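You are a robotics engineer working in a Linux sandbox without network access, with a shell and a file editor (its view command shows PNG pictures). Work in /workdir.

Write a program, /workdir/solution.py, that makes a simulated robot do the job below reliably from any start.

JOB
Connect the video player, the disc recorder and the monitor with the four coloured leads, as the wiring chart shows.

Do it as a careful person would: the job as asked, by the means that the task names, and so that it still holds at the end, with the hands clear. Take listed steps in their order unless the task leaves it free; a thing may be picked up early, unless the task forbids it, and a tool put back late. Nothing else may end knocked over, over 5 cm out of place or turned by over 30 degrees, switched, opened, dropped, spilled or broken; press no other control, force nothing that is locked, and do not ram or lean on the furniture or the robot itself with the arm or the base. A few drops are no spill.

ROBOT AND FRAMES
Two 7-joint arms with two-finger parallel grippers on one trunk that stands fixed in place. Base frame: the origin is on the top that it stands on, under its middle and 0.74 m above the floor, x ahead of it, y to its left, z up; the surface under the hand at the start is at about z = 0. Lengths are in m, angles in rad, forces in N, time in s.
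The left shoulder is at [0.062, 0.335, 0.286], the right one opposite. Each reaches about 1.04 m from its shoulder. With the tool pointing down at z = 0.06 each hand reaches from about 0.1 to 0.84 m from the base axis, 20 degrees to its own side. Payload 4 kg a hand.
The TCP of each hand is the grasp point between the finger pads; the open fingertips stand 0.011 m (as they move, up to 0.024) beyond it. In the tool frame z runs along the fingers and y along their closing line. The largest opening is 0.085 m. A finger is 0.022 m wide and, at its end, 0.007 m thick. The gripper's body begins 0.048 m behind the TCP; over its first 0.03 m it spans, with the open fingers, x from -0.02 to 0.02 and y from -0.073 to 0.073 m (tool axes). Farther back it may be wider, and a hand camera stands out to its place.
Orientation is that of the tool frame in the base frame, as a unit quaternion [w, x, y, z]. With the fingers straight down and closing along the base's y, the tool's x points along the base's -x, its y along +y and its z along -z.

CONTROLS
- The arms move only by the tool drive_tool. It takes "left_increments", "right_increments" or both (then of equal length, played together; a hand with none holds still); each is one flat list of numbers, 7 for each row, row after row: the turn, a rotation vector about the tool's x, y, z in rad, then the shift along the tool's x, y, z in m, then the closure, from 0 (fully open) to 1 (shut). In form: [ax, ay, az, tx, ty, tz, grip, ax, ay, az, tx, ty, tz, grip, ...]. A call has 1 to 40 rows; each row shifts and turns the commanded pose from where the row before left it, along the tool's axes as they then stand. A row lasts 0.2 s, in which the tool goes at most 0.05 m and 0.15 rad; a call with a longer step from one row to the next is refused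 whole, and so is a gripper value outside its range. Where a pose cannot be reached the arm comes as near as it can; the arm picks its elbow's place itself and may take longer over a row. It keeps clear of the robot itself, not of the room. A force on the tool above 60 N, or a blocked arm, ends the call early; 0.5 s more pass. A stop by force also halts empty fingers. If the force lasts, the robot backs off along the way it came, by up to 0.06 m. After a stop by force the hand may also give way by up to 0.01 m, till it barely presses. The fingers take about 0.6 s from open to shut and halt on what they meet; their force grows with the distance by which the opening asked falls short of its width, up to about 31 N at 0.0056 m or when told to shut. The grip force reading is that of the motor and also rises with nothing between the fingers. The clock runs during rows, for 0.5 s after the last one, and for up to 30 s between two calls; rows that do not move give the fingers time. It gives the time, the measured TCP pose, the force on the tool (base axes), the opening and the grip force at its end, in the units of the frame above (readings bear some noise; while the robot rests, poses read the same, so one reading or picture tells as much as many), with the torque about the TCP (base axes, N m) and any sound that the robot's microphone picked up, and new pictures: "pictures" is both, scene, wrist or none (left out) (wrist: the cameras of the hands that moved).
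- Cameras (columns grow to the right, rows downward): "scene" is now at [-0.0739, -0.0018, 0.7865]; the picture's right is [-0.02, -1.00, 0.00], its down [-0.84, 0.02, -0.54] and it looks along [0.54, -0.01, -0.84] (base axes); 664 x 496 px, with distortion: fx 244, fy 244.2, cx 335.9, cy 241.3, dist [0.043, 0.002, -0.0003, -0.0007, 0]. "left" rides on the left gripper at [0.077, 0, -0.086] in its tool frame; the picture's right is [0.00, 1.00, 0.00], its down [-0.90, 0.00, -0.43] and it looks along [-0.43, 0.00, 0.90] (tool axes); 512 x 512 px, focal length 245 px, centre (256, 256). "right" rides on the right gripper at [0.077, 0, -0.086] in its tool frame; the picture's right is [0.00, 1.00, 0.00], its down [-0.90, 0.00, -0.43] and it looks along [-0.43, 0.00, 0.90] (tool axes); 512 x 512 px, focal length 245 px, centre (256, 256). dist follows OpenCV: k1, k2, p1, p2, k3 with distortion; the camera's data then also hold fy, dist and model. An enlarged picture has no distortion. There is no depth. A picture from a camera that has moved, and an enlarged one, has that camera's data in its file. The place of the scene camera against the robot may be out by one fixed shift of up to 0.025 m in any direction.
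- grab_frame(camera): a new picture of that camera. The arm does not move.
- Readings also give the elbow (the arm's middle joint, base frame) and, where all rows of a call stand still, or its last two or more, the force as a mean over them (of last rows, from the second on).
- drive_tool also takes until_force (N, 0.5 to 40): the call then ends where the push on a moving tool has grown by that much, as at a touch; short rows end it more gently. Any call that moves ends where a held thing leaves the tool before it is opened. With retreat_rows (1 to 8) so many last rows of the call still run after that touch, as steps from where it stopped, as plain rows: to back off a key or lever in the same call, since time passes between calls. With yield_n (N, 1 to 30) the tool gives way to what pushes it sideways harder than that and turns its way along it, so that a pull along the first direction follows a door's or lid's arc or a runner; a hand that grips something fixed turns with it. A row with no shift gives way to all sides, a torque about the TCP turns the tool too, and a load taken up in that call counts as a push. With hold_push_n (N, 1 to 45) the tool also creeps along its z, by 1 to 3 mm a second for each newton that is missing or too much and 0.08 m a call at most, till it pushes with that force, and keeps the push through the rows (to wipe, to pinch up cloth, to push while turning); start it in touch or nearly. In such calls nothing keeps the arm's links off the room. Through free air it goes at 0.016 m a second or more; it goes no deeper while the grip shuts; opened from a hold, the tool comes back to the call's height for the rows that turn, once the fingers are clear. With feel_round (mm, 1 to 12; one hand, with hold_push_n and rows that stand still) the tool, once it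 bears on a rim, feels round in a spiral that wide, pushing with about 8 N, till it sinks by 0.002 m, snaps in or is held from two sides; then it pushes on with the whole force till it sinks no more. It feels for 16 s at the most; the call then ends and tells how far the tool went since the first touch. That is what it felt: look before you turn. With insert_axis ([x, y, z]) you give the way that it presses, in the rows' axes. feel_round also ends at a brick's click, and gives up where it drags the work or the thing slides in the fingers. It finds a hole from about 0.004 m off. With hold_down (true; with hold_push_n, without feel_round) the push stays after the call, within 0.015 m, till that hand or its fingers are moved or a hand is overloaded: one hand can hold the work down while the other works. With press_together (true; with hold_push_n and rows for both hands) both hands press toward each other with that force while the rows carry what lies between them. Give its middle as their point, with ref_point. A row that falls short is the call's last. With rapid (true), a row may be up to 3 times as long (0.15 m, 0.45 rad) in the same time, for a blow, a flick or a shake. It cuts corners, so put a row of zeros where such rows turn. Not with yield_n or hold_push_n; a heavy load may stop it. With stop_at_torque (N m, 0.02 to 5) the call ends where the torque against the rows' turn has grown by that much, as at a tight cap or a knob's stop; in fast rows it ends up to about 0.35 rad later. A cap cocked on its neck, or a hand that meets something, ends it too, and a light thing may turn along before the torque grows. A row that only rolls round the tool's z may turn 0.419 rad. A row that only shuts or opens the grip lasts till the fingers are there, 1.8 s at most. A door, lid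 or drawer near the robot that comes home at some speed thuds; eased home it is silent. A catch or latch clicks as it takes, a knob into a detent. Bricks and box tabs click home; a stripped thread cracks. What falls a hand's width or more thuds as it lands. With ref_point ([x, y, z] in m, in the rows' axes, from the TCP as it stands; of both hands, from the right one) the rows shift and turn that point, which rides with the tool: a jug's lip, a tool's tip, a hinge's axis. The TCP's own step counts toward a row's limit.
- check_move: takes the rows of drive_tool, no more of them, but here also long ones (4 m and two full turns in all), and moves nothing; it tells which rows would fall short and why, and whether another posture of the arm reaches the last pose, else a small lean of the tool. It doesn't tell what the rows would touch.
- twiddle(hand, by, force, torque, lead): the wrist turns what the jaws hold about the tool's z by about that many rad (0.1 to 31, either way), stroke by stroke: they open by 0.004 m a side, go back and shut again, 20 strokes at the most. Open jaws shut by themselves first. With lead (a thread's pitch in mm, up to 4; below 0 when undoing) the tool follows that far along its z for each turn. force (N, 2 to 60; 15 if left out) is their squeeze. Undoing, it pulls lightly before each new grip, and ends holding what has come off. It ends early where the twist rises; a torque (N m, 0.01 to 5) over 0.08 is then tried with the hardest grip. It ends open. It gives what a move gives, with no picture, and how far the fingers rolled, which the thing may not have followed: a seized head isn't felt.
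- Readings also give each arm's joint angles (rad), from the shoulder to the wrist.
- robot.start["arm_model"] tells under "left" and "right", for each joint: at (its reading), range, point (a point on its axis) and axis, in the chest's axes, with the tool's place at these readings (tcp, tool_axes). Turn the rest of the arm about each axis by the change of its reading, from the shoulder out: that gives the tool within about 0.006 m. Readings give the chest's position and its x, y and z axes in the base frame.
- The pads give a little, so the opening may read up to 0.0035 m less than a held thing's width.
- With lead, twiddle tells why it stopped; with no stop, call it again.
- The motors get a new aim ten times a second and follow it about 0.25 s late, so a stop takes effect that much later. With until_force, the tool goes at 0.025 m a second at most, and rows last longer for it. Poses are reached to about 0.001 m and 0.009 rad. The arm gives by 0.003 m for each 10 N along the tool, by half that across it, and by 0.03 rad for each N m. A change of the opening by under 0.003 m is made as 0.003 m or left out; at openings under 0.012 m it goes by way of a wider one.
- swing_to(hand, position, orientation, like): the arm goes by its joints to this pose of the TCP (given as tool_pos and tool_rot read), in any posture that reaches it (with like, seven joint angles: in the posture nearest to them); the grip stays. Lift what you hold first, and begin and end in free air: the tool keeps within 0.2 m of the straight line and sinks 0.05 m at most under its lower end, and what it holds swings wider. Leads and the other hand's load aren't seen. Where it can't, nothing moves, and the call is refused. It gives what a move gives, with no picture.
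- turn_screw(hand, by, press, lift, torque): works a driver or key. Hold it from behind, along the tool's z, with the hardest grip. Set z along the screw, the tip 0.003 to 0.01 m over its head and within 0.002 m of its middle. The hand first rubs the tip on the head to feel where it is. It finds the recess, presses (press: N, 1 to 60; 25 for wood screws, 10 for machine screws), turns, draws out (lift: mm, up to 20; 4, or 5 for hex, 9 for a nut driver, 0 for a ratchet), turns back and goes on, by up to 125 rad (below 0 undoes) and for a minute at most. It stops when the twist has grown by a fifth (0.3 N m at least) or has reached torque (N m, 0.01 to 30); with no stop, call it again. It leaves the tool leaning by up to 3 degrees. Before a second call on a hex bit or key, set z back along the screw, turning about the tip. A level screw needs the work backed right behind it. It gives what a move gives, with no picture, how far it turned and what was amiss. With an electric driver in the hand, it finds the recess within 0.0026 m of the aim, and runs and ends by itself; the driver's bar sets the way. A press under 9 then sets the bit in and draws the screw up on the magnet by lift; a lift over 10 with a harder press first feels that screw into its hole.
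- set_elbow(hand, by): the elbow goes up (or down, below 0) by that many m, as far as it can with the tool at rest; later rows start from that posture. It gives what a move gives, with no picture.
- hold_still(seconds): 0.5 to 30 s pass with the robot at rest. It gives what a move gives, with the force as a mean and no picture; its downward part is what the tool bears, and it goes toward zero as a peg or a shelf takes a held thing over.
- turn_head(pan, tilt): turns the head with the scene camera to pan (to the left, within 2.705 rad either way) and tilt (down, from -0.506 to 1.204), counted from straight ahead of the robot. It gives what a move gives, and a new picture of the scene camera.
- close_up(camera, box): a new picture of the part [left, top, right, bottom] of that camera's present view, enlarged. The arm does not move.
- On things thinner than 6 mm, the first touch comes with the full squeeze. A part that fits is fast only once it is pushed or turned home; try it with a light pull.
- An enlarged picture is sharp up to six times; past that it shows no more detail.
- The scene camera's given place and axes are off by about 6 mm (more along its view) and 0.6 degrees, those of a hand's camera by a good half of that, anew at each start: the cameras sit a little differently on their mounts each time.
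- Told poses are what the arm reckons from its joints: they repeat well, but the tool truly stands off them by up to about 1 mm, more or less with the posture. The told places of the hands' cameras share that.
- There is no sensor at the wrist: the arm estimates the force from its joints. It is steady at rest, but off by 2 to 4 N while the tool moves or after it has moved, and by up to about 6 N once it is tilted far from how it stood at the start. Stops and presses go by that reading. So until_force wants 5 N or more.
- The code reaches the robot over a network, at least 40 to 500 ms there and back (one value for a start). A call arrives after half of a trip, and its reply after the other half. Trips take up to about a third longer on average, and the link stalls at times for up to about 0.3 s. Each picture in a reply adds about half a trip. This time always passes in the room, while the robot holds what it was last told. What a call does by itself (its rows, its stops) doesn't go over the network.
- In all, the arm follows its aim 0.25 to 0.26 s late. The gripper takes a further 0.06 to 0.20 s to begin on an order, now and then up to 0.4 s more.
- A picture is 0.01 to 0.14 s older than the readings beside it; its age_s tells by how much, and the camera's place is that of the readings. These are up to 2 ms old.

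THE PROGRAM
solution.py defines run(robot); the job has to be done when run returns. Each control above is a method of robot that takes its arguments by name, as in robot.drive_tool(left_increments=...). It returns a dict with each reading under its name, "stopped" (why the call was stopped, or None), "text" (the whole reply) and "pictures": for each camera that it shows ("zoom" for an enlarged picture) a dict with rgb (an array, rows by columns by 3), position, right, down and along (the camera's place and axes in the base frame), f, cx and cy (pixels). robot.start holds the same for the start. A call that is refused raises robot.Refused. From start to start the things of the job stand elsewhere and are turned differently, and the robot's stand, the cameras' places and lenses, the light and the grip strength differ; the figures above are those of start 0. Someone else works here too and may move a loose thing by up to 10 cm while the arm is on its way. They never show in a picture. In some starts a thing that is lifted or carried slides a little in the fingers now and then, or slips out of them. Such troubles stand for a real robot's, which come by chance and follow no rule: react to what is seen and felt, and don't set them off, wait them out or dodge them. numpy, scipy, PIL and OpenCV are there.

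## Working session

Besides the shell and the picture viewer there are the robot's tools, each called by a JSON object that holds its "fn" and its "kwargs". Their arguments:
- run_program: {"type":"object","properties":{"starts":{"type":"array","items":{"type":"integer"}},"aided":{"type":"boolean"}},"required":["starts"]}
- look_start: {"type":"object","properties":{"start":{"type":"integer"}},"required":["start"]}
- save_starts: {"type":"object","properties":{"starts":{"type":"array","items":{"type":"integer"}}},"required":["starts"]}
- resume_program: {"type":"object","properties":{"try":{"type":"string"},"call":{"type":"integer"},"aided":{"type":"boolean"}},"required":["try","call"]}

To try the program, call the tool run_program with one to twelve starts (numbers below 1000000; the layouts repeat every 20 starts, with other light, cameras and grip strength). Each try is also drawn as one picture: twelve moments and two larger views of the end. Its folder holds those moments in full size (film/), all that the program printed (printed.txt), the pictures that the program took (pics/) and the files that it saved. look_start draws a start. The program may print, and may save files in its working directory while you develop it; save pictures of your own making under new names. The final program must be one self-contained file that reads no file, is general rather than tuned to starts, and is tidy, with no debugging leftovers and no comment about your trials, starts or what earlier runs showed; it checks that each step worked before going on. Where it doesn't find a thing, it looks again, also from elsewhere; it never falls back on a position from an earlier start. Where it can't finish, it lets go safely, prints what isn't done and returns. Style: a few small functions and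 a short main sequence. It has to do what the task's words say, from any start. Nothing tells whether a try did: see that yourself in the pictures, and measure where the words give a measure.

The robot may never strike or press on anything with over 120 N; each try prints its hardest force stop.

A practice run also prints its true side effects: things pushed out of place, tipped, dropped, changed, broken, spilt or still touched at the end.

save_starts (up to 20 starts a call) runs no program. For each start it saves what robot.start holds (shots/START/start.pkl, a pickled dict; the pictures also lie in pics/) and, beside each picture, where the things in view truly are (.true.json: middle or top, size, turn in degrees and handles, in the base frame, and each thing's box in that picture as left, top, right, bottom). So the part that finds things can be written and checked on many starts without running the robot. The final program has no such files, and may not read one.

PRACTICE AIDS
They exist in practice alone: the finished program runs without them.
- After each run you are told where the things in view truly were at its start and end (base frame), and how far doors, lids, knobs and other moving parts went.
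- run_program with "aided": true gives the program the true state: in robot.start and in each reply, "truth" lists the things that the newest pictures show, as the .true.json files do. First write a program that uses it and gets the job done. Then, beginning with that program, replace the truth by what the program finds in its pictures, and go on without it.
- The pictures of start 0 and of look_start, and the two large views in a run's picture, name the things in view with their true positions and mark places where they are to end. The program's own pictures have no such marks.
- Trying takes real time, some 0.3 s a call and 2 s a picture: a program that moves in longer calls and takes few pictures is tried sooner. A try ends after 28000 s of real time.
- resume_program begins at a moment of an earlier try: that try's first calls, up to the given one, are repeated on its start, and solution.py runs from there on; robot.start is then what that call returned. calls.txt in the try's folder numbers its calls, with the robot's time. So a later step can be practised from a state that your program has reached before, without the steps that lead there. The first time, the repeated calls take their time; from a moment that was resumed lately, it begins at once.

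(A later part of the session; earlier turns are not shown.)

View /workdir/tmp/m2.png

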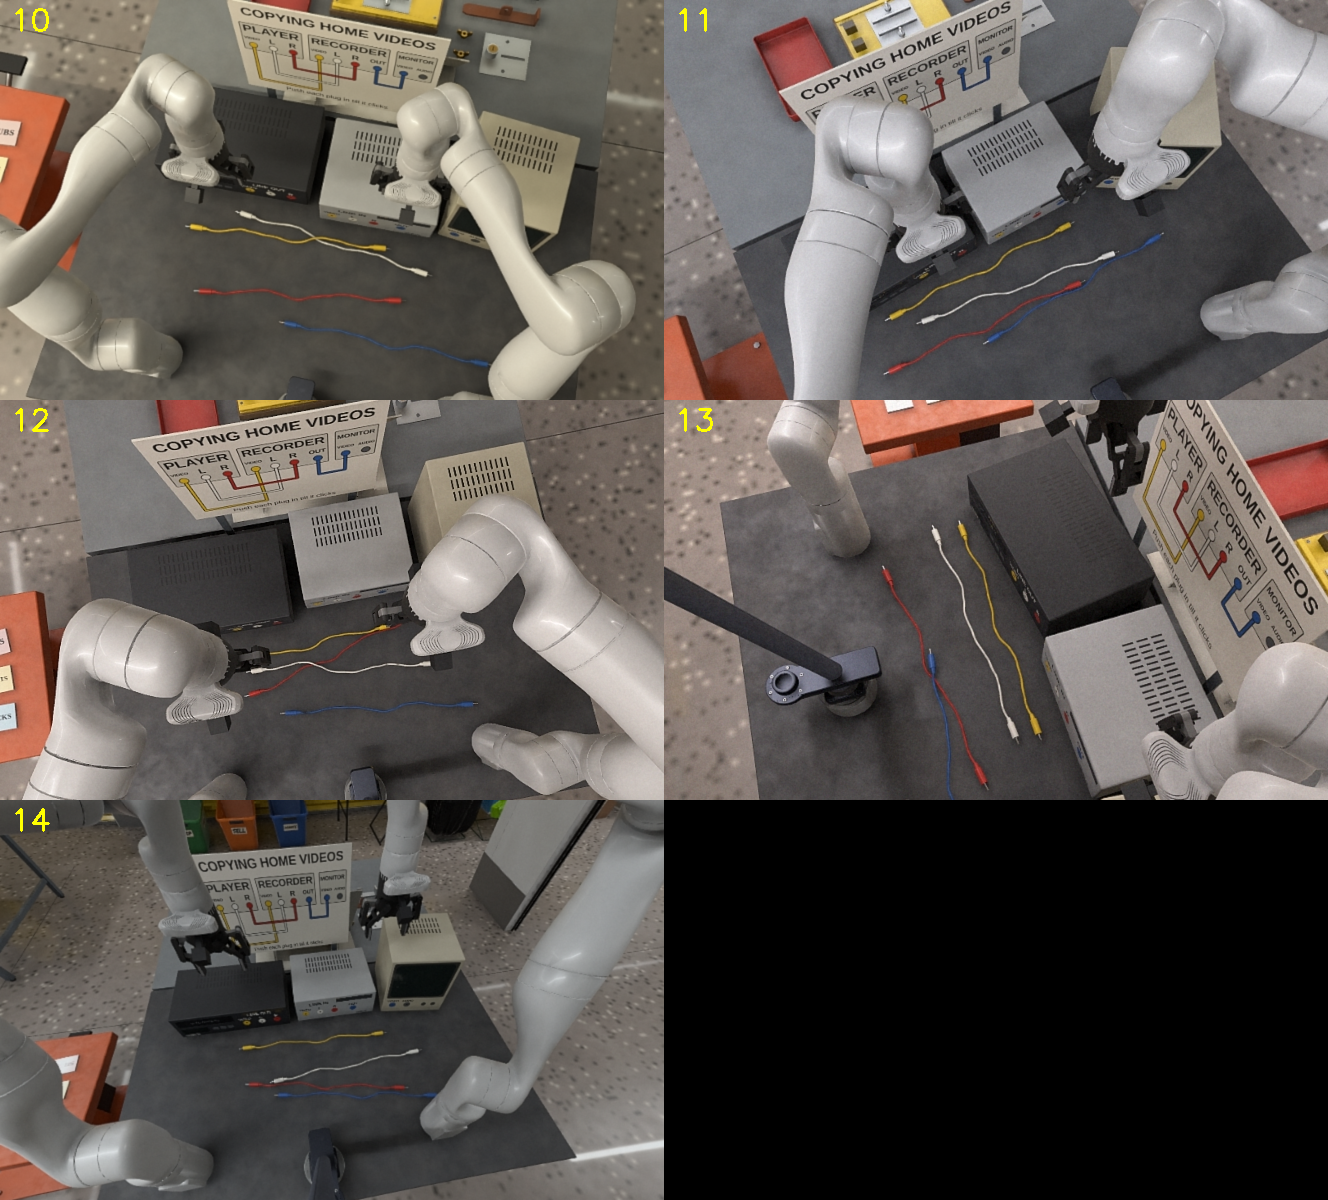

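View /workdir/tmp/m3.png

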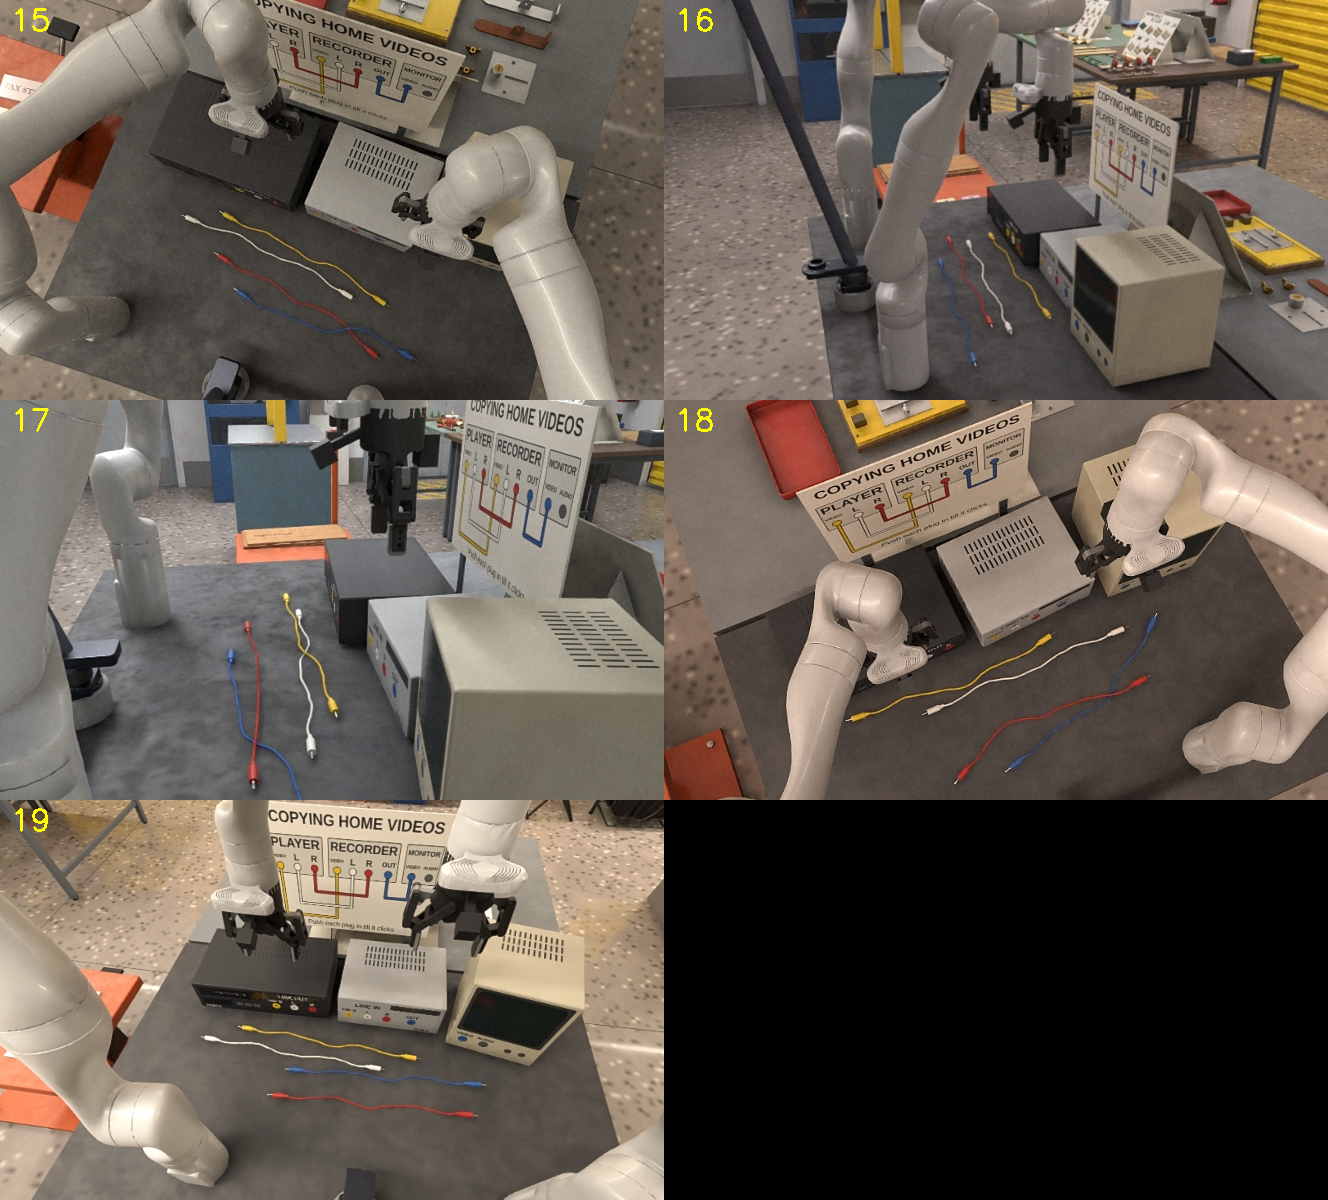

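```bash
cd /workdir; cat > tmp/base.py <<'E'
import numpy as np, cv2, pickle, json
from scipy.spatial.transform import Rotation as Rot

def quat_R(q): return Rot.from_quat([q[1],q[2],q[3],q[0]]).as_matrix()
def tool_R(yaw, tilt, roll=0.0):
    """plug heading yaw; lean back by tilt; roll about the plug"""
    return Rot.from_euler('z',yaw).as_matrix() @ Rot.from_euler('x',roll).as_matrix() @ Rot.from_euler('y',-tilt).as_matrix() @ np.diag([-1.,1,-1])
class H:
    def __init__(s, robot):
        s.r=robot; s.last=robot.start; s.grip={'left':0.,'right':0.}; s.truth={}
    def upd(s,rep):
        s.last={**s.last,**rep}; return rep
    def pose(s,h): return np.array(s.last[h+'_tool_pos']), quat_R(s.last[h+'_tool_rot'])
    def rows(s,h,p1,R1,step=0.04,ang=0.13,grip=None):
        p0,R0=s.pose(h)
        if grip is not None: s.grip[h]=grip
        rv=Rot.from_matrix(R0.T@R1).as_rotvec()
        n=int(max(1,np.ceil(np.linalg.norm(p1-p0)/step),np.ceil(np.linalg.norm(rv)/ang)))
        out=[]; R=R0
        for i in range(n):
            out+= list(rv/n)+list(R.T@(p1-p0)/n)+[s.grip[h]]
            R=R@Rot.from_rotvec(rv/n).as_matrix()
        return [float(x) for x in out]
    def move(s,h,p1,R1=None,step=0.04,grip=None,**kw):
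        if R1 is None: R1=s.pose(h)[1]
        rows=s.rows(h,np.array(p1,float),R1,step,grip=grip)
        rep=s.upd(s.r.drive_tool(**{h+'_increments':rows},**kw))
        p,R=s.pose(h)
        print(h,'t',rep['time_s'],'err mm',np.round((p-p1)*1e3,1),'deg',np.round(np.degrees(Rot.from_matrix(R1.T@R).as_rotvec()),2),'F',rep[h+'_contact_force'],'w',rep[h+'_width'],rep['stopped'])
        return rep
E
cat tmp/base.py > solution.py; cat >> solution.py <<'E'
def run(robot):
    h=H(robot)
    T=robot.start['truth']
    print(type(T)); print(T if not isinstance(T,dict) else T.keys())
    D=np.radians
    rep=h.move('left',[0.38,0.17,0.10],tool_R(0,D(20)),pictures='both')
    print(rep['text'])
    robot.close_up(camera='left',box=[156,156,356,356])
    rep=h.move('left',[0.40,0.17,0.06],tool_R(0,D(20)),grip=0.86,pictures='both')
    robot.close_up(camera='left',box=[186,200,326,340])
    rep=h.move('left',[0.33,0.30,0.25],tool_R(0,D(0)),grip=0)
    rep=h.move('right',[0.38,-0.08,0.10],tool_R(0,D(20)),pictures='both')
    rep=h.move('right',[0.38,-0.30,0.10],tool_R(0,D(20)),pictures='both')
    rep=h.move('right',[0.356,-0.264,0.07],tool_R(D(-90),D(20)),pictures='both')
    z=robot.close_up(camera='right',box=[186,170,326,310])
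    print(z['text'], {k:v for k,v in z['pictures']['zoom'].items() if k!='rgb'}, z['pictures']['zoom']['rgb'].shape)
    rep=h.move('left',[0.356,-0.0,0.15],tool_R(D(-90),D(40)),pictures='both')
E
```

```text
(no output)
```

{"fn": "run_program", "kwargs": {"starts": [0], "aided": true}}

```text
start 0: the program ran to its end; ended at 27 s after 10 calls; force stops 0; side effects: none; picture: runs/003_start0/film.png
truly, at the start (base frame, m): yellow lead middle [0.397, 0.128, 0.003]; yellow plug middle [0.379, 0.35, 0.006], turned 5.0 degrees; yellow plug middle [0.427, -0.092, 0.006], turned -169.0 degrees; white lead middle [0.407, -0.053, 0.004]; white plug middle [0.433, 0.152, 0.006], turned -162.0 degrees; white plug middle [0.356, -0.264, 0.006], turned 1.0 degrees; red lead middle [0.369, -0.023, 0.003]; red plug middle [0.372, 0.196, 0.006], turned -16.0 degrees; red plug middle [0.414, -0.24, 0.006], turned -169.0 degrees; blue lead middle [0.24, -0.124, 0.003]; blue plug middle [0.215, 0.098, 0.006], turned 7.0 degrees; blue plug middle [0.261, -0.346, 0.006], turned -175.0 degrees; disc recorder middle [0.585, -0.075, 0.055], turned -90.0 degrees; video monitor middle [0.585, -0.344, 0.117], turned -89.0 degrees; video player middle [0.585, 0.27, 0.05], turned -90.0 degrees
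truly, at the end (base frame, m): yellow lead middle [0.397, 0.128, 0.003]; yellow plug middle [0.379, 0.35, 0.006], turned 5.0 degrees; yellow plug middle [0.427, -0.092, 0.006], turned -169.0 degrees; white lead middle [0.407, -0.053, 0.004]; white plug middle [0.433, 0.152, 0.006], turned -162.0 degrees; white plug middle [0.356, -0.264, 0.006], turned 1.0 degrees; red lead middle [0.369, -0.023, 0.003]; red plug middle [0.372, 0.196, 0.006], turned -16.0 degrees; red plug middle [0.414, -0.24, 0.006], turned -169.0 degrees; blue lead middle [0.24, -0.124, 0.003]; blue plug middle [0.215, 0.098, 0.006], turned 7.0 degrees; blue plug middle [0.261, -0.346, 0.006], turned -175.0 degrees; video monitor middle [0.585, -0.344, 0.117], turned -89.0 degrees; disc recorder middle [0.585, -0.075, 0.055], turned -90.0 degrees; video player middle [0.585, 0.27, 0.05], turned -90.0 degrees
6]], 'top_z': 0.006}, {'name': 'blue plug', 'centre': [0.215, 0.098, 0.006], 'size': [0.012, 0.012, 0.052], 'yaw': 7.0, 'tilt': 90, 'foot_top_z': [-0.001, 0.013]}, {'name': 'blue plug', 'centre': [0.261, -0.346, 0.006], 'size': [0.012, 0.012, 0.052], 'yaw': -175.0, 'tilt': 90, 'foot_top_z': [-0.001, 0.013]}, {'name': 'disc recorder', 'centre': [0.585, -0.075, 0.055], 'size': [0.27, 0.22, 0.109], 'yaw': -90.0, 'tilt': 0, 'foot_top_z': [0.0, 0.109]}, {'name': 'video monitor', 'centre': [0.585, -0.344, 0.117], 'size': [0.21, 0.22, 0.234], 'yaw': -89.0, 'tilt': 0, 'foot_top_z': [0.0, 0.234]}, {'name': 'video player', 'centre': [0.585, 0.27, 0.05], 'size': [0.36, 0.22, 0.099], 'yaw': -90.0, 'tilt': 0, 'foot_top_z': [0.0, 0.099]}]
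left t 2.4 err mm [ 0.1  0.  -0.3] deg [ 0.21  0.19 -0.15] F [2.9, 0.7, 0.0] w 0.0853 None
time_s: 2.4
left_tool_pos: [0.3801, 0.17, 0.0997]
left_tool_rot: [0.172, -0.001, 0.985, -0.002]
left_contact_force: [2.9, 0.7, 0.0]
left_torque: [-0.08, 0.45, 0.13]
left_width: 0.0853
left_finger_force: 0.1
left_joint angles: [0.857, 0.356, 0.283, 2.396, 0.691, 0.147, 1.861]
left_elbow: [0.161, 0.2222, 0.6799]
right_tool_pos: [0.3595, -0.111, 0.3743]
right_tool_rot: [0.0, -0.001, 1.0, 0.001]
right_contact_force: [0.0, 0.0, 0.0]
right_torque: [-0.01, 0.01, 0.0]
right_width: 0.0853
right_finger_force: 0.0
right_joint angles: [0.283, 0.157, -0.415, 1.484, 0.063, 1.511, 2.447]
right_elbow: [0.1229, -0.3181, 0.7021]
left joints allow a turn about the tool's z of: [1.745, -6.283]
chest position: [0.0001, -0.0001, 0.2859]
chest axes: [[1.0, 0.0, 0.0], [0.0, 1.0, 0.0], [0.0, 0.0, 1.0]]
head pan, tilt: [-0.021, 1.002]
left t 4.4 err mm [-0.1  0.5 -0.1] deg [-0.34 -0.15  0.06] F [3.2, -0.1, 0.6] w 0.0116 None
left t 7.6 err mm [0.4 0.5 0. ] deg [ 0.34 -0.34  0.34] F [1.4, 1.0, -1.2] w 0.0853 None
right t 10.0 err mm [-0.3  0.3  0.6] deg [ 0.23  0.19 -0.04] F [-0.1, -1.3, 0.1] w 0.0853 None
right t 14.5 err mm [ 0.3 -1.  -1. ] deg [-0.6  -0.28 -0.13] F [0.4, 0.4, 2.0] w 0.0853 None
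right t 18.2 err mm [ 0.7  0.9 -0.7] deg [ 0.08 -0.2   0.48] F [0.5, 0.8, -0.1] w 0.0853 None
3.66 times; it has an f, cx and cy of its own {'position': array([ 0.3569, -0.1615,  0.1234]), 'right': array([ 1.0e+00, -7.4e-03,  5.0e-04]), 'down': array([-0.0055, -0.6996,  0.7145]), 'along': array([-0.0049, -0.7145, -0.6997]), 'f': 897.0, 'cx': 256.0, 'cy': 314.5, 'age_s': 0.082} (512, 512, 3)
left t 27.0 err mm [1.4 1.  0.3] deg [ 0.06  0.23 -0.54] F [1.6, -0.3, 0.3] w 0.0853 None
```

```bash
cd /workdir; ls runs/003_start0 runs/003_start0/pics runs/003_start0/film; cat runs/003_start0/calls.txt | cut -c1-200; cat > tmp/tile.py <<'E'
import sys,cv2,numpy as np
out=sys.argv[1]; cols=int(sys.argv[2]); fs=sys.argv[3:]
ims=[]
for f in fs:
    im=cv2.imread(f); 
    s=512/max(im.shape[:2]); im=cv2.resize(im,None,fx=s,fy=s,interpolation=cv2.INTER_AREA)
    c=np.zeros((512,512,3),np.uint8); c[:im.shape[0],:im.shape[1]]=im
    cv2.putText(c,f.split('/')[-1][:-4],(5,16),0,0.5,(0,255,255),1); ims.append(c)
while len(ims)%cols: ims.append(np.zeros_like(ims[0]))
cv2.imwrite(out,np.vstack([np.hstack(ims[i:i+cols]) for i in range(0,len(ims),cols)]))
E
python3 tmp/tile.py tmp/a.png 3 $(ls runs/003_start0/pics/*.png | grep -v scene | grep -v 000_)
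```

```text
runs/003_start0:
calls.txt
film
film.png
pics
printed.txt
solution.py

runs/003_start0/film:
00_0s.png
01_2s.png
02_2s.png
03_4s.png
04_10s.png
05_10s.png
06_14s.png
07_14s.png
08_18s.png
09_27s.png
10_27s.png
11_27s.png

runs/003_start0/pics:
000_left.json
000_left.png
000_right.json
000_right.png
000_scene.json
000_scene.png
001_left.json
001_left.png
001_scene.json
001_scene.png
002_zoom.json
002_zoom.png
003_left.json
003_left.png
003_scene.json
003_scene.png
004_zoom.json
004_zoom.png
006_right.json
006_right.png
006_scene.json
006_scene.png
007_right.json
007_right.png
007_scene.json
007_scene.png
008_right.json
008_right.png
008_scene.json
008_scene.png
009_zoom.json
009_zoom.png
010_left.json
010_left.png
010_scene.json
010_scene.png
1 2.4 s drive_tool
2 3.0 s close_up
3 4.4 s drive_tool
4 5.0 s close_up
5 7.6 s drive_tool
6 10.0 s drive_tool
7 14.5 s drive_tool
8 18.2 s drive_tool
9 18.9 s close_up
10 27.0 s drive_tool
```

View /workdir/tmp/a.png

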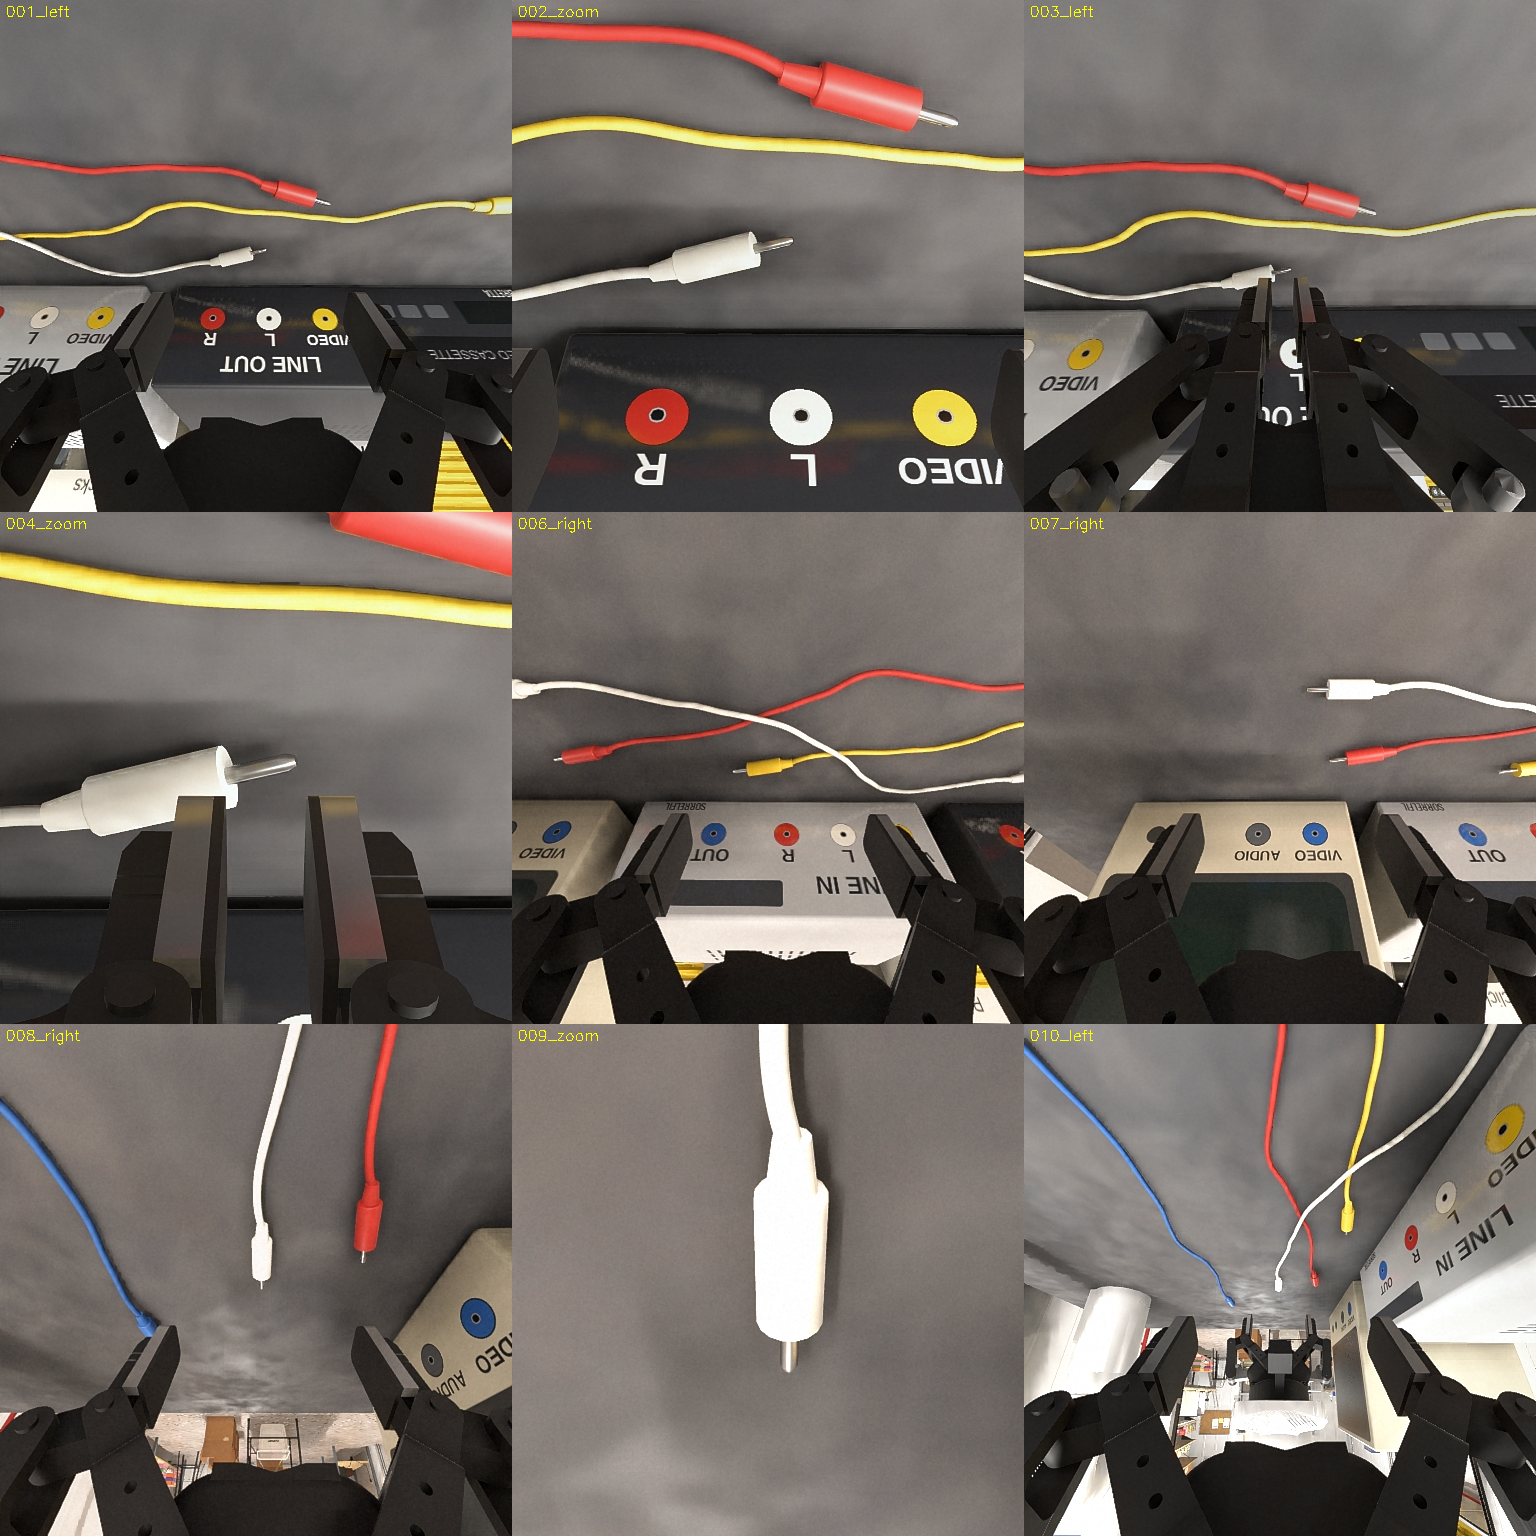

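```bash
cd /workdir; cat > tmp/geo.py <<'E'
import json,numpy as np
def cam(f):
    c=json.load(open(f)); return c
def ray(c,u,v):
    d=np.array(c['along'])+np.array(c['right'])*(u-c['cx'])/c['f']+np.array(c['down'])*(v-c['cy'])/c['f']
    return np.array(c['position']),d
def hit(c,u,v,ax,val):
    o,d=ray(c,u,v); return o+d*(val-o[ax])/d[ax]
if __name__=='__main__':
    P='runs/003_start0/pics/'
    c=cam(P+'002_zoom.json'); print(c)
    for u,v in [(657-512,415),(801-512,415),(944-512,416),(770-512,416),(832-512,416),(800-512,333)]: print(hit(c,u,v,0,0.475).round(4))
    print('plug');
    for u,v in [(780-512,72),(818-512,83),(918-512,111),(958-512,123)]: print(hit(c,u,v,2,0.006).round(4))
    c=cam(P+'006_right.json')
    for u,v in [(713-512,834-512),(786-512,834-512),(843-512,834-512),(900-512,834-512),(780-512,802-512)]: print(hit(c,u,v,0,0.475).round(4))
    c=cam(P+'007_right.json')
    for u,v in [(1314-1024,833-512),(1258-1024,833-512),(1258-1024,802-512)]: print(hit(c,u,v,0,0.475).round(4))
    print('plug');
    for u,v in [(1307,690),(1328,689),(1374,689),(1390,689)]: print(hit(c,u-1024,v-512,2,0.006).round(4))
E
python3 tmp/geo.py; python3 tmp/tile.py tmp/a.png 2 runs/003_start0/pics/003_scene.png runs/003_start0/pics/010_scene.png runs/003_start0/film/03_4s.png runs/003_start0/film/10_27s.png
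```

```text
{'position': [0.2782, 0.1709, 0.1548], 'right': [-0.0006, 1.0, -0.0043], 'down': [0.702, 0.0035, 0.7122], 'along': [0.7122, -0.0026, -0.702], 'f': 627.9, 'cx': 256.0, 'cy': 256.0, 'age_s': 0.072}
[0.475  0.1314 0.0396]
[0.475  0.1821 0.0394]
[0.475  0.2324 0.0396]
[0.475  0.1712 0.0398]
[0.475  0.193  0.0397]
[0.475  0.1829 0.0032]
plug
[0.3609 0.1734 0.006 ]
[0.3641 0.1835 0.006 ]
[0.3725 0.2113 0.006 ]
[0.3763 0.223  0.006 ]
[ 0.475  -0.1294  0.0434]
[ 0.475  -0.0643  0.0432]
[ 0.475  -0.0135  0.0431]
[0.475  0.0372 0.0429]
[ 0.475  -0.0685  0.0079]
[ 0.475  -0.2701  0.0423]
[ 0.475 -0.32   0.042]
[ 0.475  -0.3218  0.0081]
plug
[ 0.3567 -0.2829  0.006 ]
[ 0.356  -0.2694  0.006 ]
[ 0.3561 -0.2396  0.006 ]
[ 0.3561 -0.2292  0.006 ]
```

View /workdir/runs/003_start0/film.png

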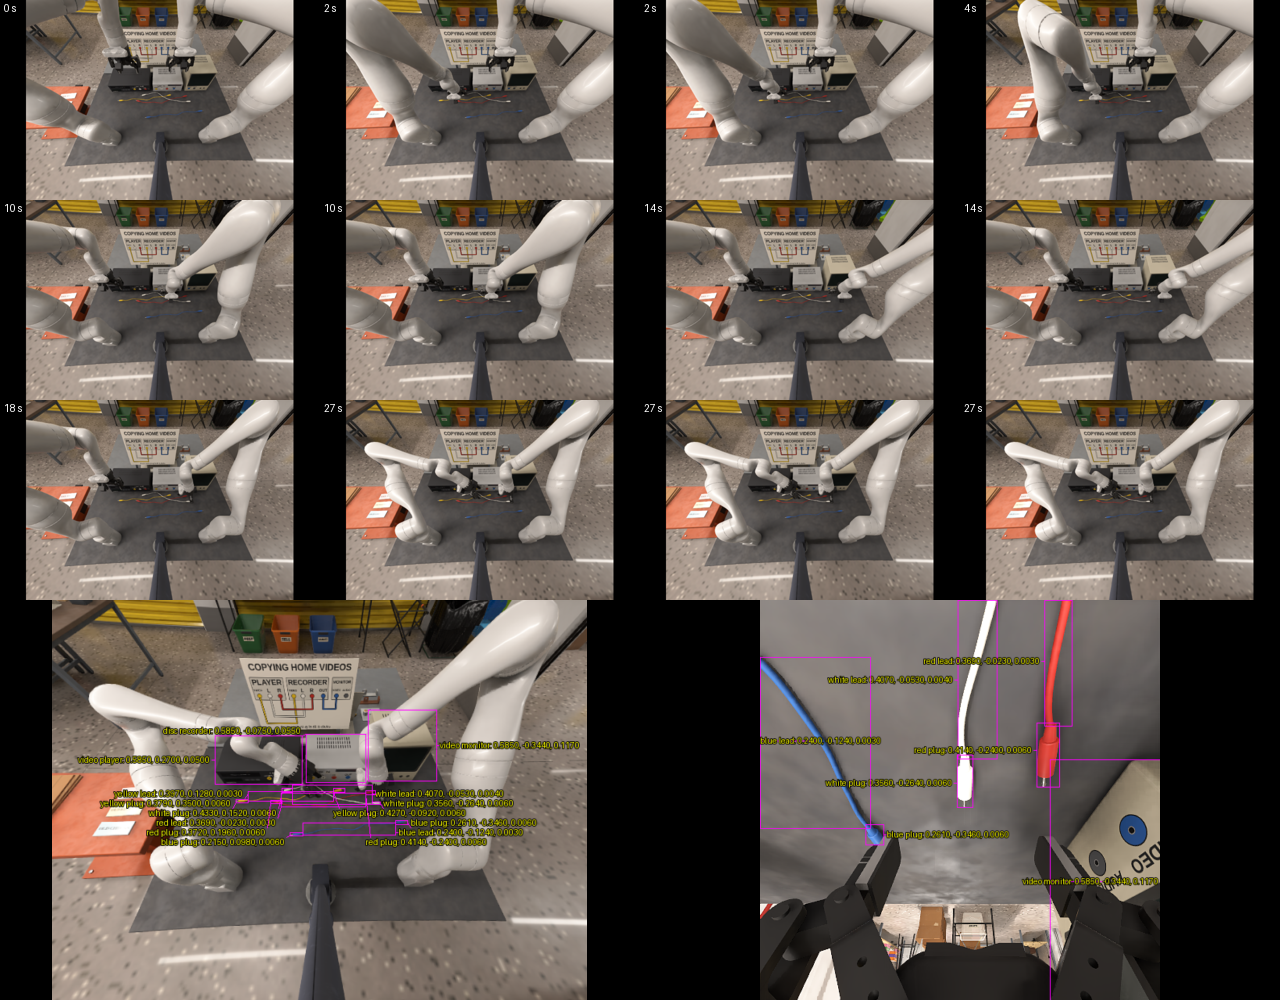

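```bash
cd /workdir; cat tmp/base.py > solution.py; cat >> solution.py <<'E'
D=np.radians
def things(rep): 
    t=rep['truth']; return t['things'] if isinstance(t,dict) else t
def show(rep,name='plug'):
    print('   ',[(x['name'][:3],x['centre'],x.get('yaw'),x.get('tilt')) for x in things(rep) if 'lead' not in x['name']])
def run(robot):
    h=H(robot)
    T=things(robot.start)
    pl=max([x for x in T if x['name']=='yellow plug'],key=lambda x:x['centre'][1])
    dev=[x for x in T if x['name']=='video player'][0]
    yaw=D(pl['yaw']+90); d=np.array([np.cos(yaw),np.sin(yaw),0])
    R=tool_R(yaw,D(20))
    g=np.array(pl['centre'])-0.003*d   # grasp point on plug axis
    # fingertip centre 0.0238 beyond TCP; rear corner 1 mm above the table
    tip=g+np.array([0,0,-0.006+0.001+0.0038])
    tcp=tip-0.0238*R[:,2]
    h.move('right',[0.33,-0.25,0.3])
    h.move('left',tcp+[0,0,0.2],R,grip=0.7)
    h.move('left',tcp+[0,0,0.03],R,pictures='wrist')
    robot.close_up(camera='left',box=[206,216,306,316])
    rep=h.move('left',tcp+[0,0,-0.006],R,until_force=6,pictures='wrist')
    p,_=h.pose('left'); print('touch',p-tcp)
    h.move('left',tcp,R,pictures='wrist')
    robot.close_up(camera='left',box=[206,216,306,316])
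    h.grip['left']=1
    rep=h.upd(robot.drive_tool(left_increments=[0,0,0,0,0,0,1],pictures='both')); print(rep['text']); show(rep)
    robot.close_up(camera='left',box=[206,226,306,326])
    rep=h.move('left',tcp+[0,0,0.06],R,pictures='both'); show(rep)
    robot.close_up(camera='left',box=[206,226,306,326])
    a=D(dev['yaw']+90); n=np.array([np.cos(a),np.sin(a),0]); l=np.array([-n[1],n[0],0])
    s=np.array(dev['centre'])-0.11*n-0.04*l; s[2]=0.04
    pin=R.T@(np.array(pl['centre'])+0.026*d-tcp)
    R2=tool_R(a,D(20))
    rep=h.move('left',s-0.06*n-R2@pin+[0,0,0.03],R2,pictures='both'); show(rep)
    rep=h.move('left',s-0.03*n-R2@pin,R2,pictures='both'); show(rep)
    robot.close_up(camera='left',box=[206,246,306,346])
    rep=h.move('left',s-0.005*n-R2@pin,R2,pictures='both'); show(rep)
    robot.close_up(camera='left',box=[206,246,306,346])
    for k in range(-3,16,2):
        rep=h.move('left',s+0.001*k*n-R2@pin,R2,pictures='wrist'); show(rep); print(k,[l for l in rep['text'].split('\n') if 'sound' in l or 'click' in l])
        if abs(rep['left_contact_force'][0])>25: break
    robot.close_up(camera='left',box=[206,246,306,346])
    print(rep['text'])
    rep=h.upd(robot.drive_tool(left_increments=[0,0,0,0,0,0,0.7],pictures='both')); h.grip['left']=0.7
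    p,_=h.pose('left')
    rep=h.move('left',p-0.05*R2[:,2],R2,pictures='both'); show(rep)
    robot.close_up(camera='left',box=[206,226,306,326])
    rep=h.move('left',[0.35,0.2,0.25],tool_R(0,0),grip=0,pictures='both'); show(rep)
E
```

```text
(no output)
```

{"fn": "run_program", "kwargs": {"starts": [1], "aided": true}}

```text
start 1: the program ran to its end; ended at 32 s after 28 calls; force stops 0; side effects: none; picture: runs/004_start1/film.png
truly, at the start (base frame, m): yellow lead middle [0.413, 0.111, 0.003]; yellow plug middle [0.369, 0.327, 0.006], turned 17.0 degrees; yellow plug middle [0.424, -0.111, 0.006], turned -177.0 degrees; white lead middle [0.385, 0.015, 0.003]; white plug middle [0.371, 0.237, 0.006], turned 1.0 degrees; white plug middle [0.408, -0.205, 0.006], turned -175.0 degrees; red lead middle [0.3, 0.111, 0.003]; red plug middle [0.298, 0.333, 0.006], turned 1.0 degrees; red plug middle [0.298, -0.112, 0.006], turned 179.0 degrees; blue lead middle [0.199, -0.011, 0.003]; blue plug middle [0.189, 0.211, 0.006], turned 3.0 degrees; blue plug middle [0.204, -0.234, 0.006], turned -179.0 degrees; video player middle [0.552, 0.272, 0.05], turned -92.0 degrees; disc recorder middle [0.571, -0.076, 0.055], turned -92.0 degrees; video monitor middle [0.55, -0.351, 0.117], turned -91.0 degrees
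truly, at the end (base frame, m): yellow lead middle [0.353, 0.081, 0.006]; yellow plug middle [0.409, 0.266, 0.008], turned 174.0 degrees; yellow plug middle [0.43, -0.112, 0.006], turned -157.0 degrees; white lead middle [0.385, 0.016, 0.003]; white plug middle [0.372, 0.237, 0.006], turned 3.0 degrees; white plug middle [0.409, -0.205, 0.006], turned -178.0 degrees; red lead middle [0.3, 0.111, 0.003]; red plug middle [0.298, 0.333, 0.006], turned 1.0 degrees; red plug middle [0.298, -0.112, 0.006], turned 179.0 degrees; blue lead middle [0.199, -0.011, 0.003]; blue plug middle [0.189, 0.211, 0.006], turned 3.0 degrees; blue plug middle [0.204, -0.234, 0.006], turned -179.0 degrees; video player middle [0.558, 0.271, 0.05], turned -91.0 degrees; video monitor middle [0.55, -0.351, 0.117], turned -91.0 degrees; disc recorder middle [0.571, -0.076, 0.055], turned -92.0 degrees
ft t 26.7 err mm [-0.3 -0.7  0.2] deg [0.48 0.07 0.12] F [-26.0, 0.4, -1.4] w 0.0115 None
    [('yel', [0.421, 0.235, 0.04], -98.0, 89), ('yel', [0.428, -0.113, 0.006], -152.0, 90), ('whi', [0.372, 0.237, 0.006], 4.0, 90), ('whi', [0.409, -0.205, 0.006], -177.0, 90), ('red', [0.298, 0.333, 0.006], 1.0, 90), ('red', [0.298, -0.112, 0.006], 179.0, 90), ('blu', [0.189, 0.211, 0.006], 3.0, 90), ('blu', [0.204, -0.234, 0.006], -179.0, 90), ('vid', [0.558, 0.271, 0.05], -91.0, 0), ('vid', [0.55, -0.351, 0.117], -91.0, 0), ('dis', [0.571, -0.076, 0.055], -92.0, 0)]
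9 []
time_s: 26.7
left_tool_pos: [0.4122, 0.2361, 0.0614]
left_tool_rot: [0.173, 0.019, 0.985, -0.007]
left_contact_force: [-26.0, 0.4, -1.4]
left_torque: [-0.14, 0.5, -0.06]
left_width: 0.0115
left_finger_force: 36.9
left_joint angles: [-0.504, 1.129, -1.443, 2.416, 1.71, 1.258, 1.215]
left_elbow: [0.3852, 0.5222, 0.471]
right_tool_pos: [0.3301, -0.2494, 0.3006]
right_tool_rot: [0.0, 0.0, 1.0, 0.0]
right_contact_force: [-0.7, -0.1, 0.3]
right_torque: [0.01, -0.05, -0.43]
right_width: 0.0851
right_finger_force: 0.0
right_joint angles: [-0.335, -0.031, -0.592, 1.908, -0.019, 1.26, 2.889]
right_elbow: [0.042, -0.3299, 0.7059]
left joints allow a turn about the tool's z of: [1.92, -4.189]
chest position: [0.0001, 0.0001, 0.2859]
chest axes: [[1.0, 0.0, 0.0], [0.0, 1.0, 0.0], [0.0, 0.0, 1.0]]
left t 29.6 err mm [10.4 -1.6  3.5] deg [-0.31 -2.14 -0.19] F [-1.6, 0.1, -1.5] w 0.0256 None
    [('yel', [0.409, 0.266, 0.008], 174.0, 81), ('yel', [0.43, -0.112, 0.006], -157.0, 90), ('whi', [0.372, 0.237, 0.006], 3.0, 90), ('whi', [0.409, -0.205, 0.006], -178.0, 90), ('red', [0.298, 0.333, 0.006], 1.0, 90), ('red', [0.298, -0.112, 0.006], 179.0, 90), ('blu', [0.189, 0.211, 0.006], 3.0, 90), ('blu', [0.204, -0.234, 0.006], -179.0, 90), ('vid', [0.558, 0.271, 0.05], -91.0, 0), ('vid', [0.55, -0.351, 0.117], -91.0, 0), ('dis', [0.571, -0.076, 0.055], -92.0, 0)]
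left t 31.4 err mm [0.9 0.2 0.2] deg [-0.23  0.11  0.11] F [0.9, -0.3, -1.8] w 0.0851 None
    [('yel', [0.409, 0.266, 0.008], 174.0, 81), ('yel', [0.43, -0.112, 0.006], -157.0, 90), ('whi', [0.372, 0.237, 0.006], 3.0, 90), ('whi', [0.409, -0.205, 0.006], -178.0, 90), ('red', [0.298, 0.333, 0.006], 1.0, 90), ('red', [0.298, -0.112, 0.006], 179.0, 90), ('blu', [0.189, 0.211, 0.006], 3.0, 90), ('blu', [0.204, -0.234, 0.006], -179.0, 90), ('vid', [0.558, 0.271, 0.05], -91.0, 0), ('vid', [0.55, -0.351, 0.117], -91.0, 0), ('dis', [0.571, -0.076, 0.055], -92.0, 0)]
```

```bash
cd /workdir; grep -v "^left_\|^right_\|^chest" runs/004_start1/printed.txt | cut -c1-150 | sed 's/, (.yel., \[0.4[23].*//' ; python3 tmp/tile.py tmp/a.png 3 $(ls runs/004_start1/pics/*zoom.png)
```

```text
right t 1.6 err mm [-0.5  0.2  0.9] deg [-0.11 -0.11  0.  ] F [-1.0, -0.6, 0.1] w 0.0851 None
left t 5.2 err mm [ 0.1  0.1 -0.2] deg [-0.29 -0.31 -0.14] F [3.8, 2.5, -0.3] w 0.0256 None
left t 7.0 err mm [ 0.2 -1.1 -0.1] deg [0.04 0.08 0.15] F [1.2, -0.5, 0.0] w 0.0256 None
left t 9.1 err mm [-0.4 -0.4 19.7] deg [ 0.4   0.22 -0.07] F [-0.1, -0.3, -2.7] w 0.0256 stopped in row 1 (left hand): the force on the tool changed b
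touch [-0.00035704 -0.00044669  0.01373532]
left t 10.0 err mm [-1.5 -0.1  0.5] deg [0.56 0.4  0.06] F [-5.9, 0.6, 1.2] w 0.0256 None
time_s: 11.5
left joints allow a turn about the tool's z of: [3.316, -5.236]
    [('yel', [0.369, 0.327, 0.006], 22.0, 91)
left t 13.0 err mm [ 1.   0.4 -0.8] deg [-0.3  -0.14 -0.05] F [1.7, 0.7, -1.5] w 0.0115 None
    [('yel', [0.37, 0.328, 0.065], 25.0, 91)
left t 17.7 err mm [4.9 8.5 0.4] deg [ -4.99   0.21 -13.12] F [-1.5, -0.4, -3.2] w 0.0115 None
    [('yel', [0.36, 0.25, 0.07], -72.0, 91)
left t 18.8 err mm [-0.4  0.1 -0.7] deg [ 0.28 -0.06  0.28] F [-1.3, 0.0, 1.5] w 0.0115 None
    [('yel', [0.385, 0.238, 0.039], -85.0, 91)
left t 20.0 err mm [0.5 0.6 0. ] deg [-0.47  0.54 -0.06] F [-0.2, -0.7, -2.1] w 0.0115 None
    [('yel', [0.411, 0.238, 0.04], -88.0, 90)
left t 21.1 err mm [ 0.1 -0.4  0.5] deg [ 0.06 -0.28 -0.26] F [0.5, 0.4, -2.8] w 0.0115 None
    [('yel', [0.412, 0.236, 0.04], -84.0, 91)
-3 []
left t 22.1 err mm [ 0.  -0.6  0.3] deg [ 0.26 -0.17  0.17] F [0.3, -0.1, -2.2] w 0.0115 None
    [('yel', [0.414, 0.236, 0.04], -85.0, 91)
-1 []
left t 23.1 err mm [-1.7  0.8 -0.9] deg [-0.1   0.19  0.11] F [-1.3, 0.4, -1.9] w 0.0115 None
    [('yel', [0.415, 0.237, 0.039], -85.0, 91)
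1 []
left t 24.0 err mm [-3.5  0.7 -0.6] deg [-0.22  0.78  0.01] F [-10.9, 1.9, -0.9] w 0.0115 None
    [('yel', [0.415, 0.237, 0.039], -89.0, 90)
3 []
left t 24.9 err mm [-5.5  0.6 -0.8] deg [ 0.    0.66 -0.03] F [-23.2, 4.9, 2.2] w 0.0122 None
    [('yel', [0.415, 0.237, 0.039], -86.0, 91)
5 []
left t 25.8 err mm [-1.7 -0.4 -1.6] deg [0.26 0.3  0.16] F [-24.4, 1.6, -0.3] w 0.0115 None
    [('yel', [0.419, 0.236, 0.038], -80.0, 92)
7 []
left t 26.7 err mm [-0.3 -0.7  0.2] deg [0.48 0.07 0.12] F [-26.0, 0.4, -1.4] w 0.0115 None
    [('yel', [0.421, 0.235, 0.04], -98.0, 89)
9 []
time_s: 26.7
left joints allow a turn about the tool's z of: [1.92, -4.189]
left t 29.6 err mm [10.4 -1.6  3.5] deg [-0.31 -2.14 -0.19] F [-1.6, 0.1, -1.5] w 0.0256 None
    [('yel', [0.409, 0.266, 0.008], 174.0, 81)
left t 31.4 err mm [0.9 0.2 0.2] deg [-0.23  0.11  0.11] F [0.9, -0.3, -1.8] w 0.0851 None
    [('yel', [0.409, 0.266, 0.008], 174.0, 81)
```

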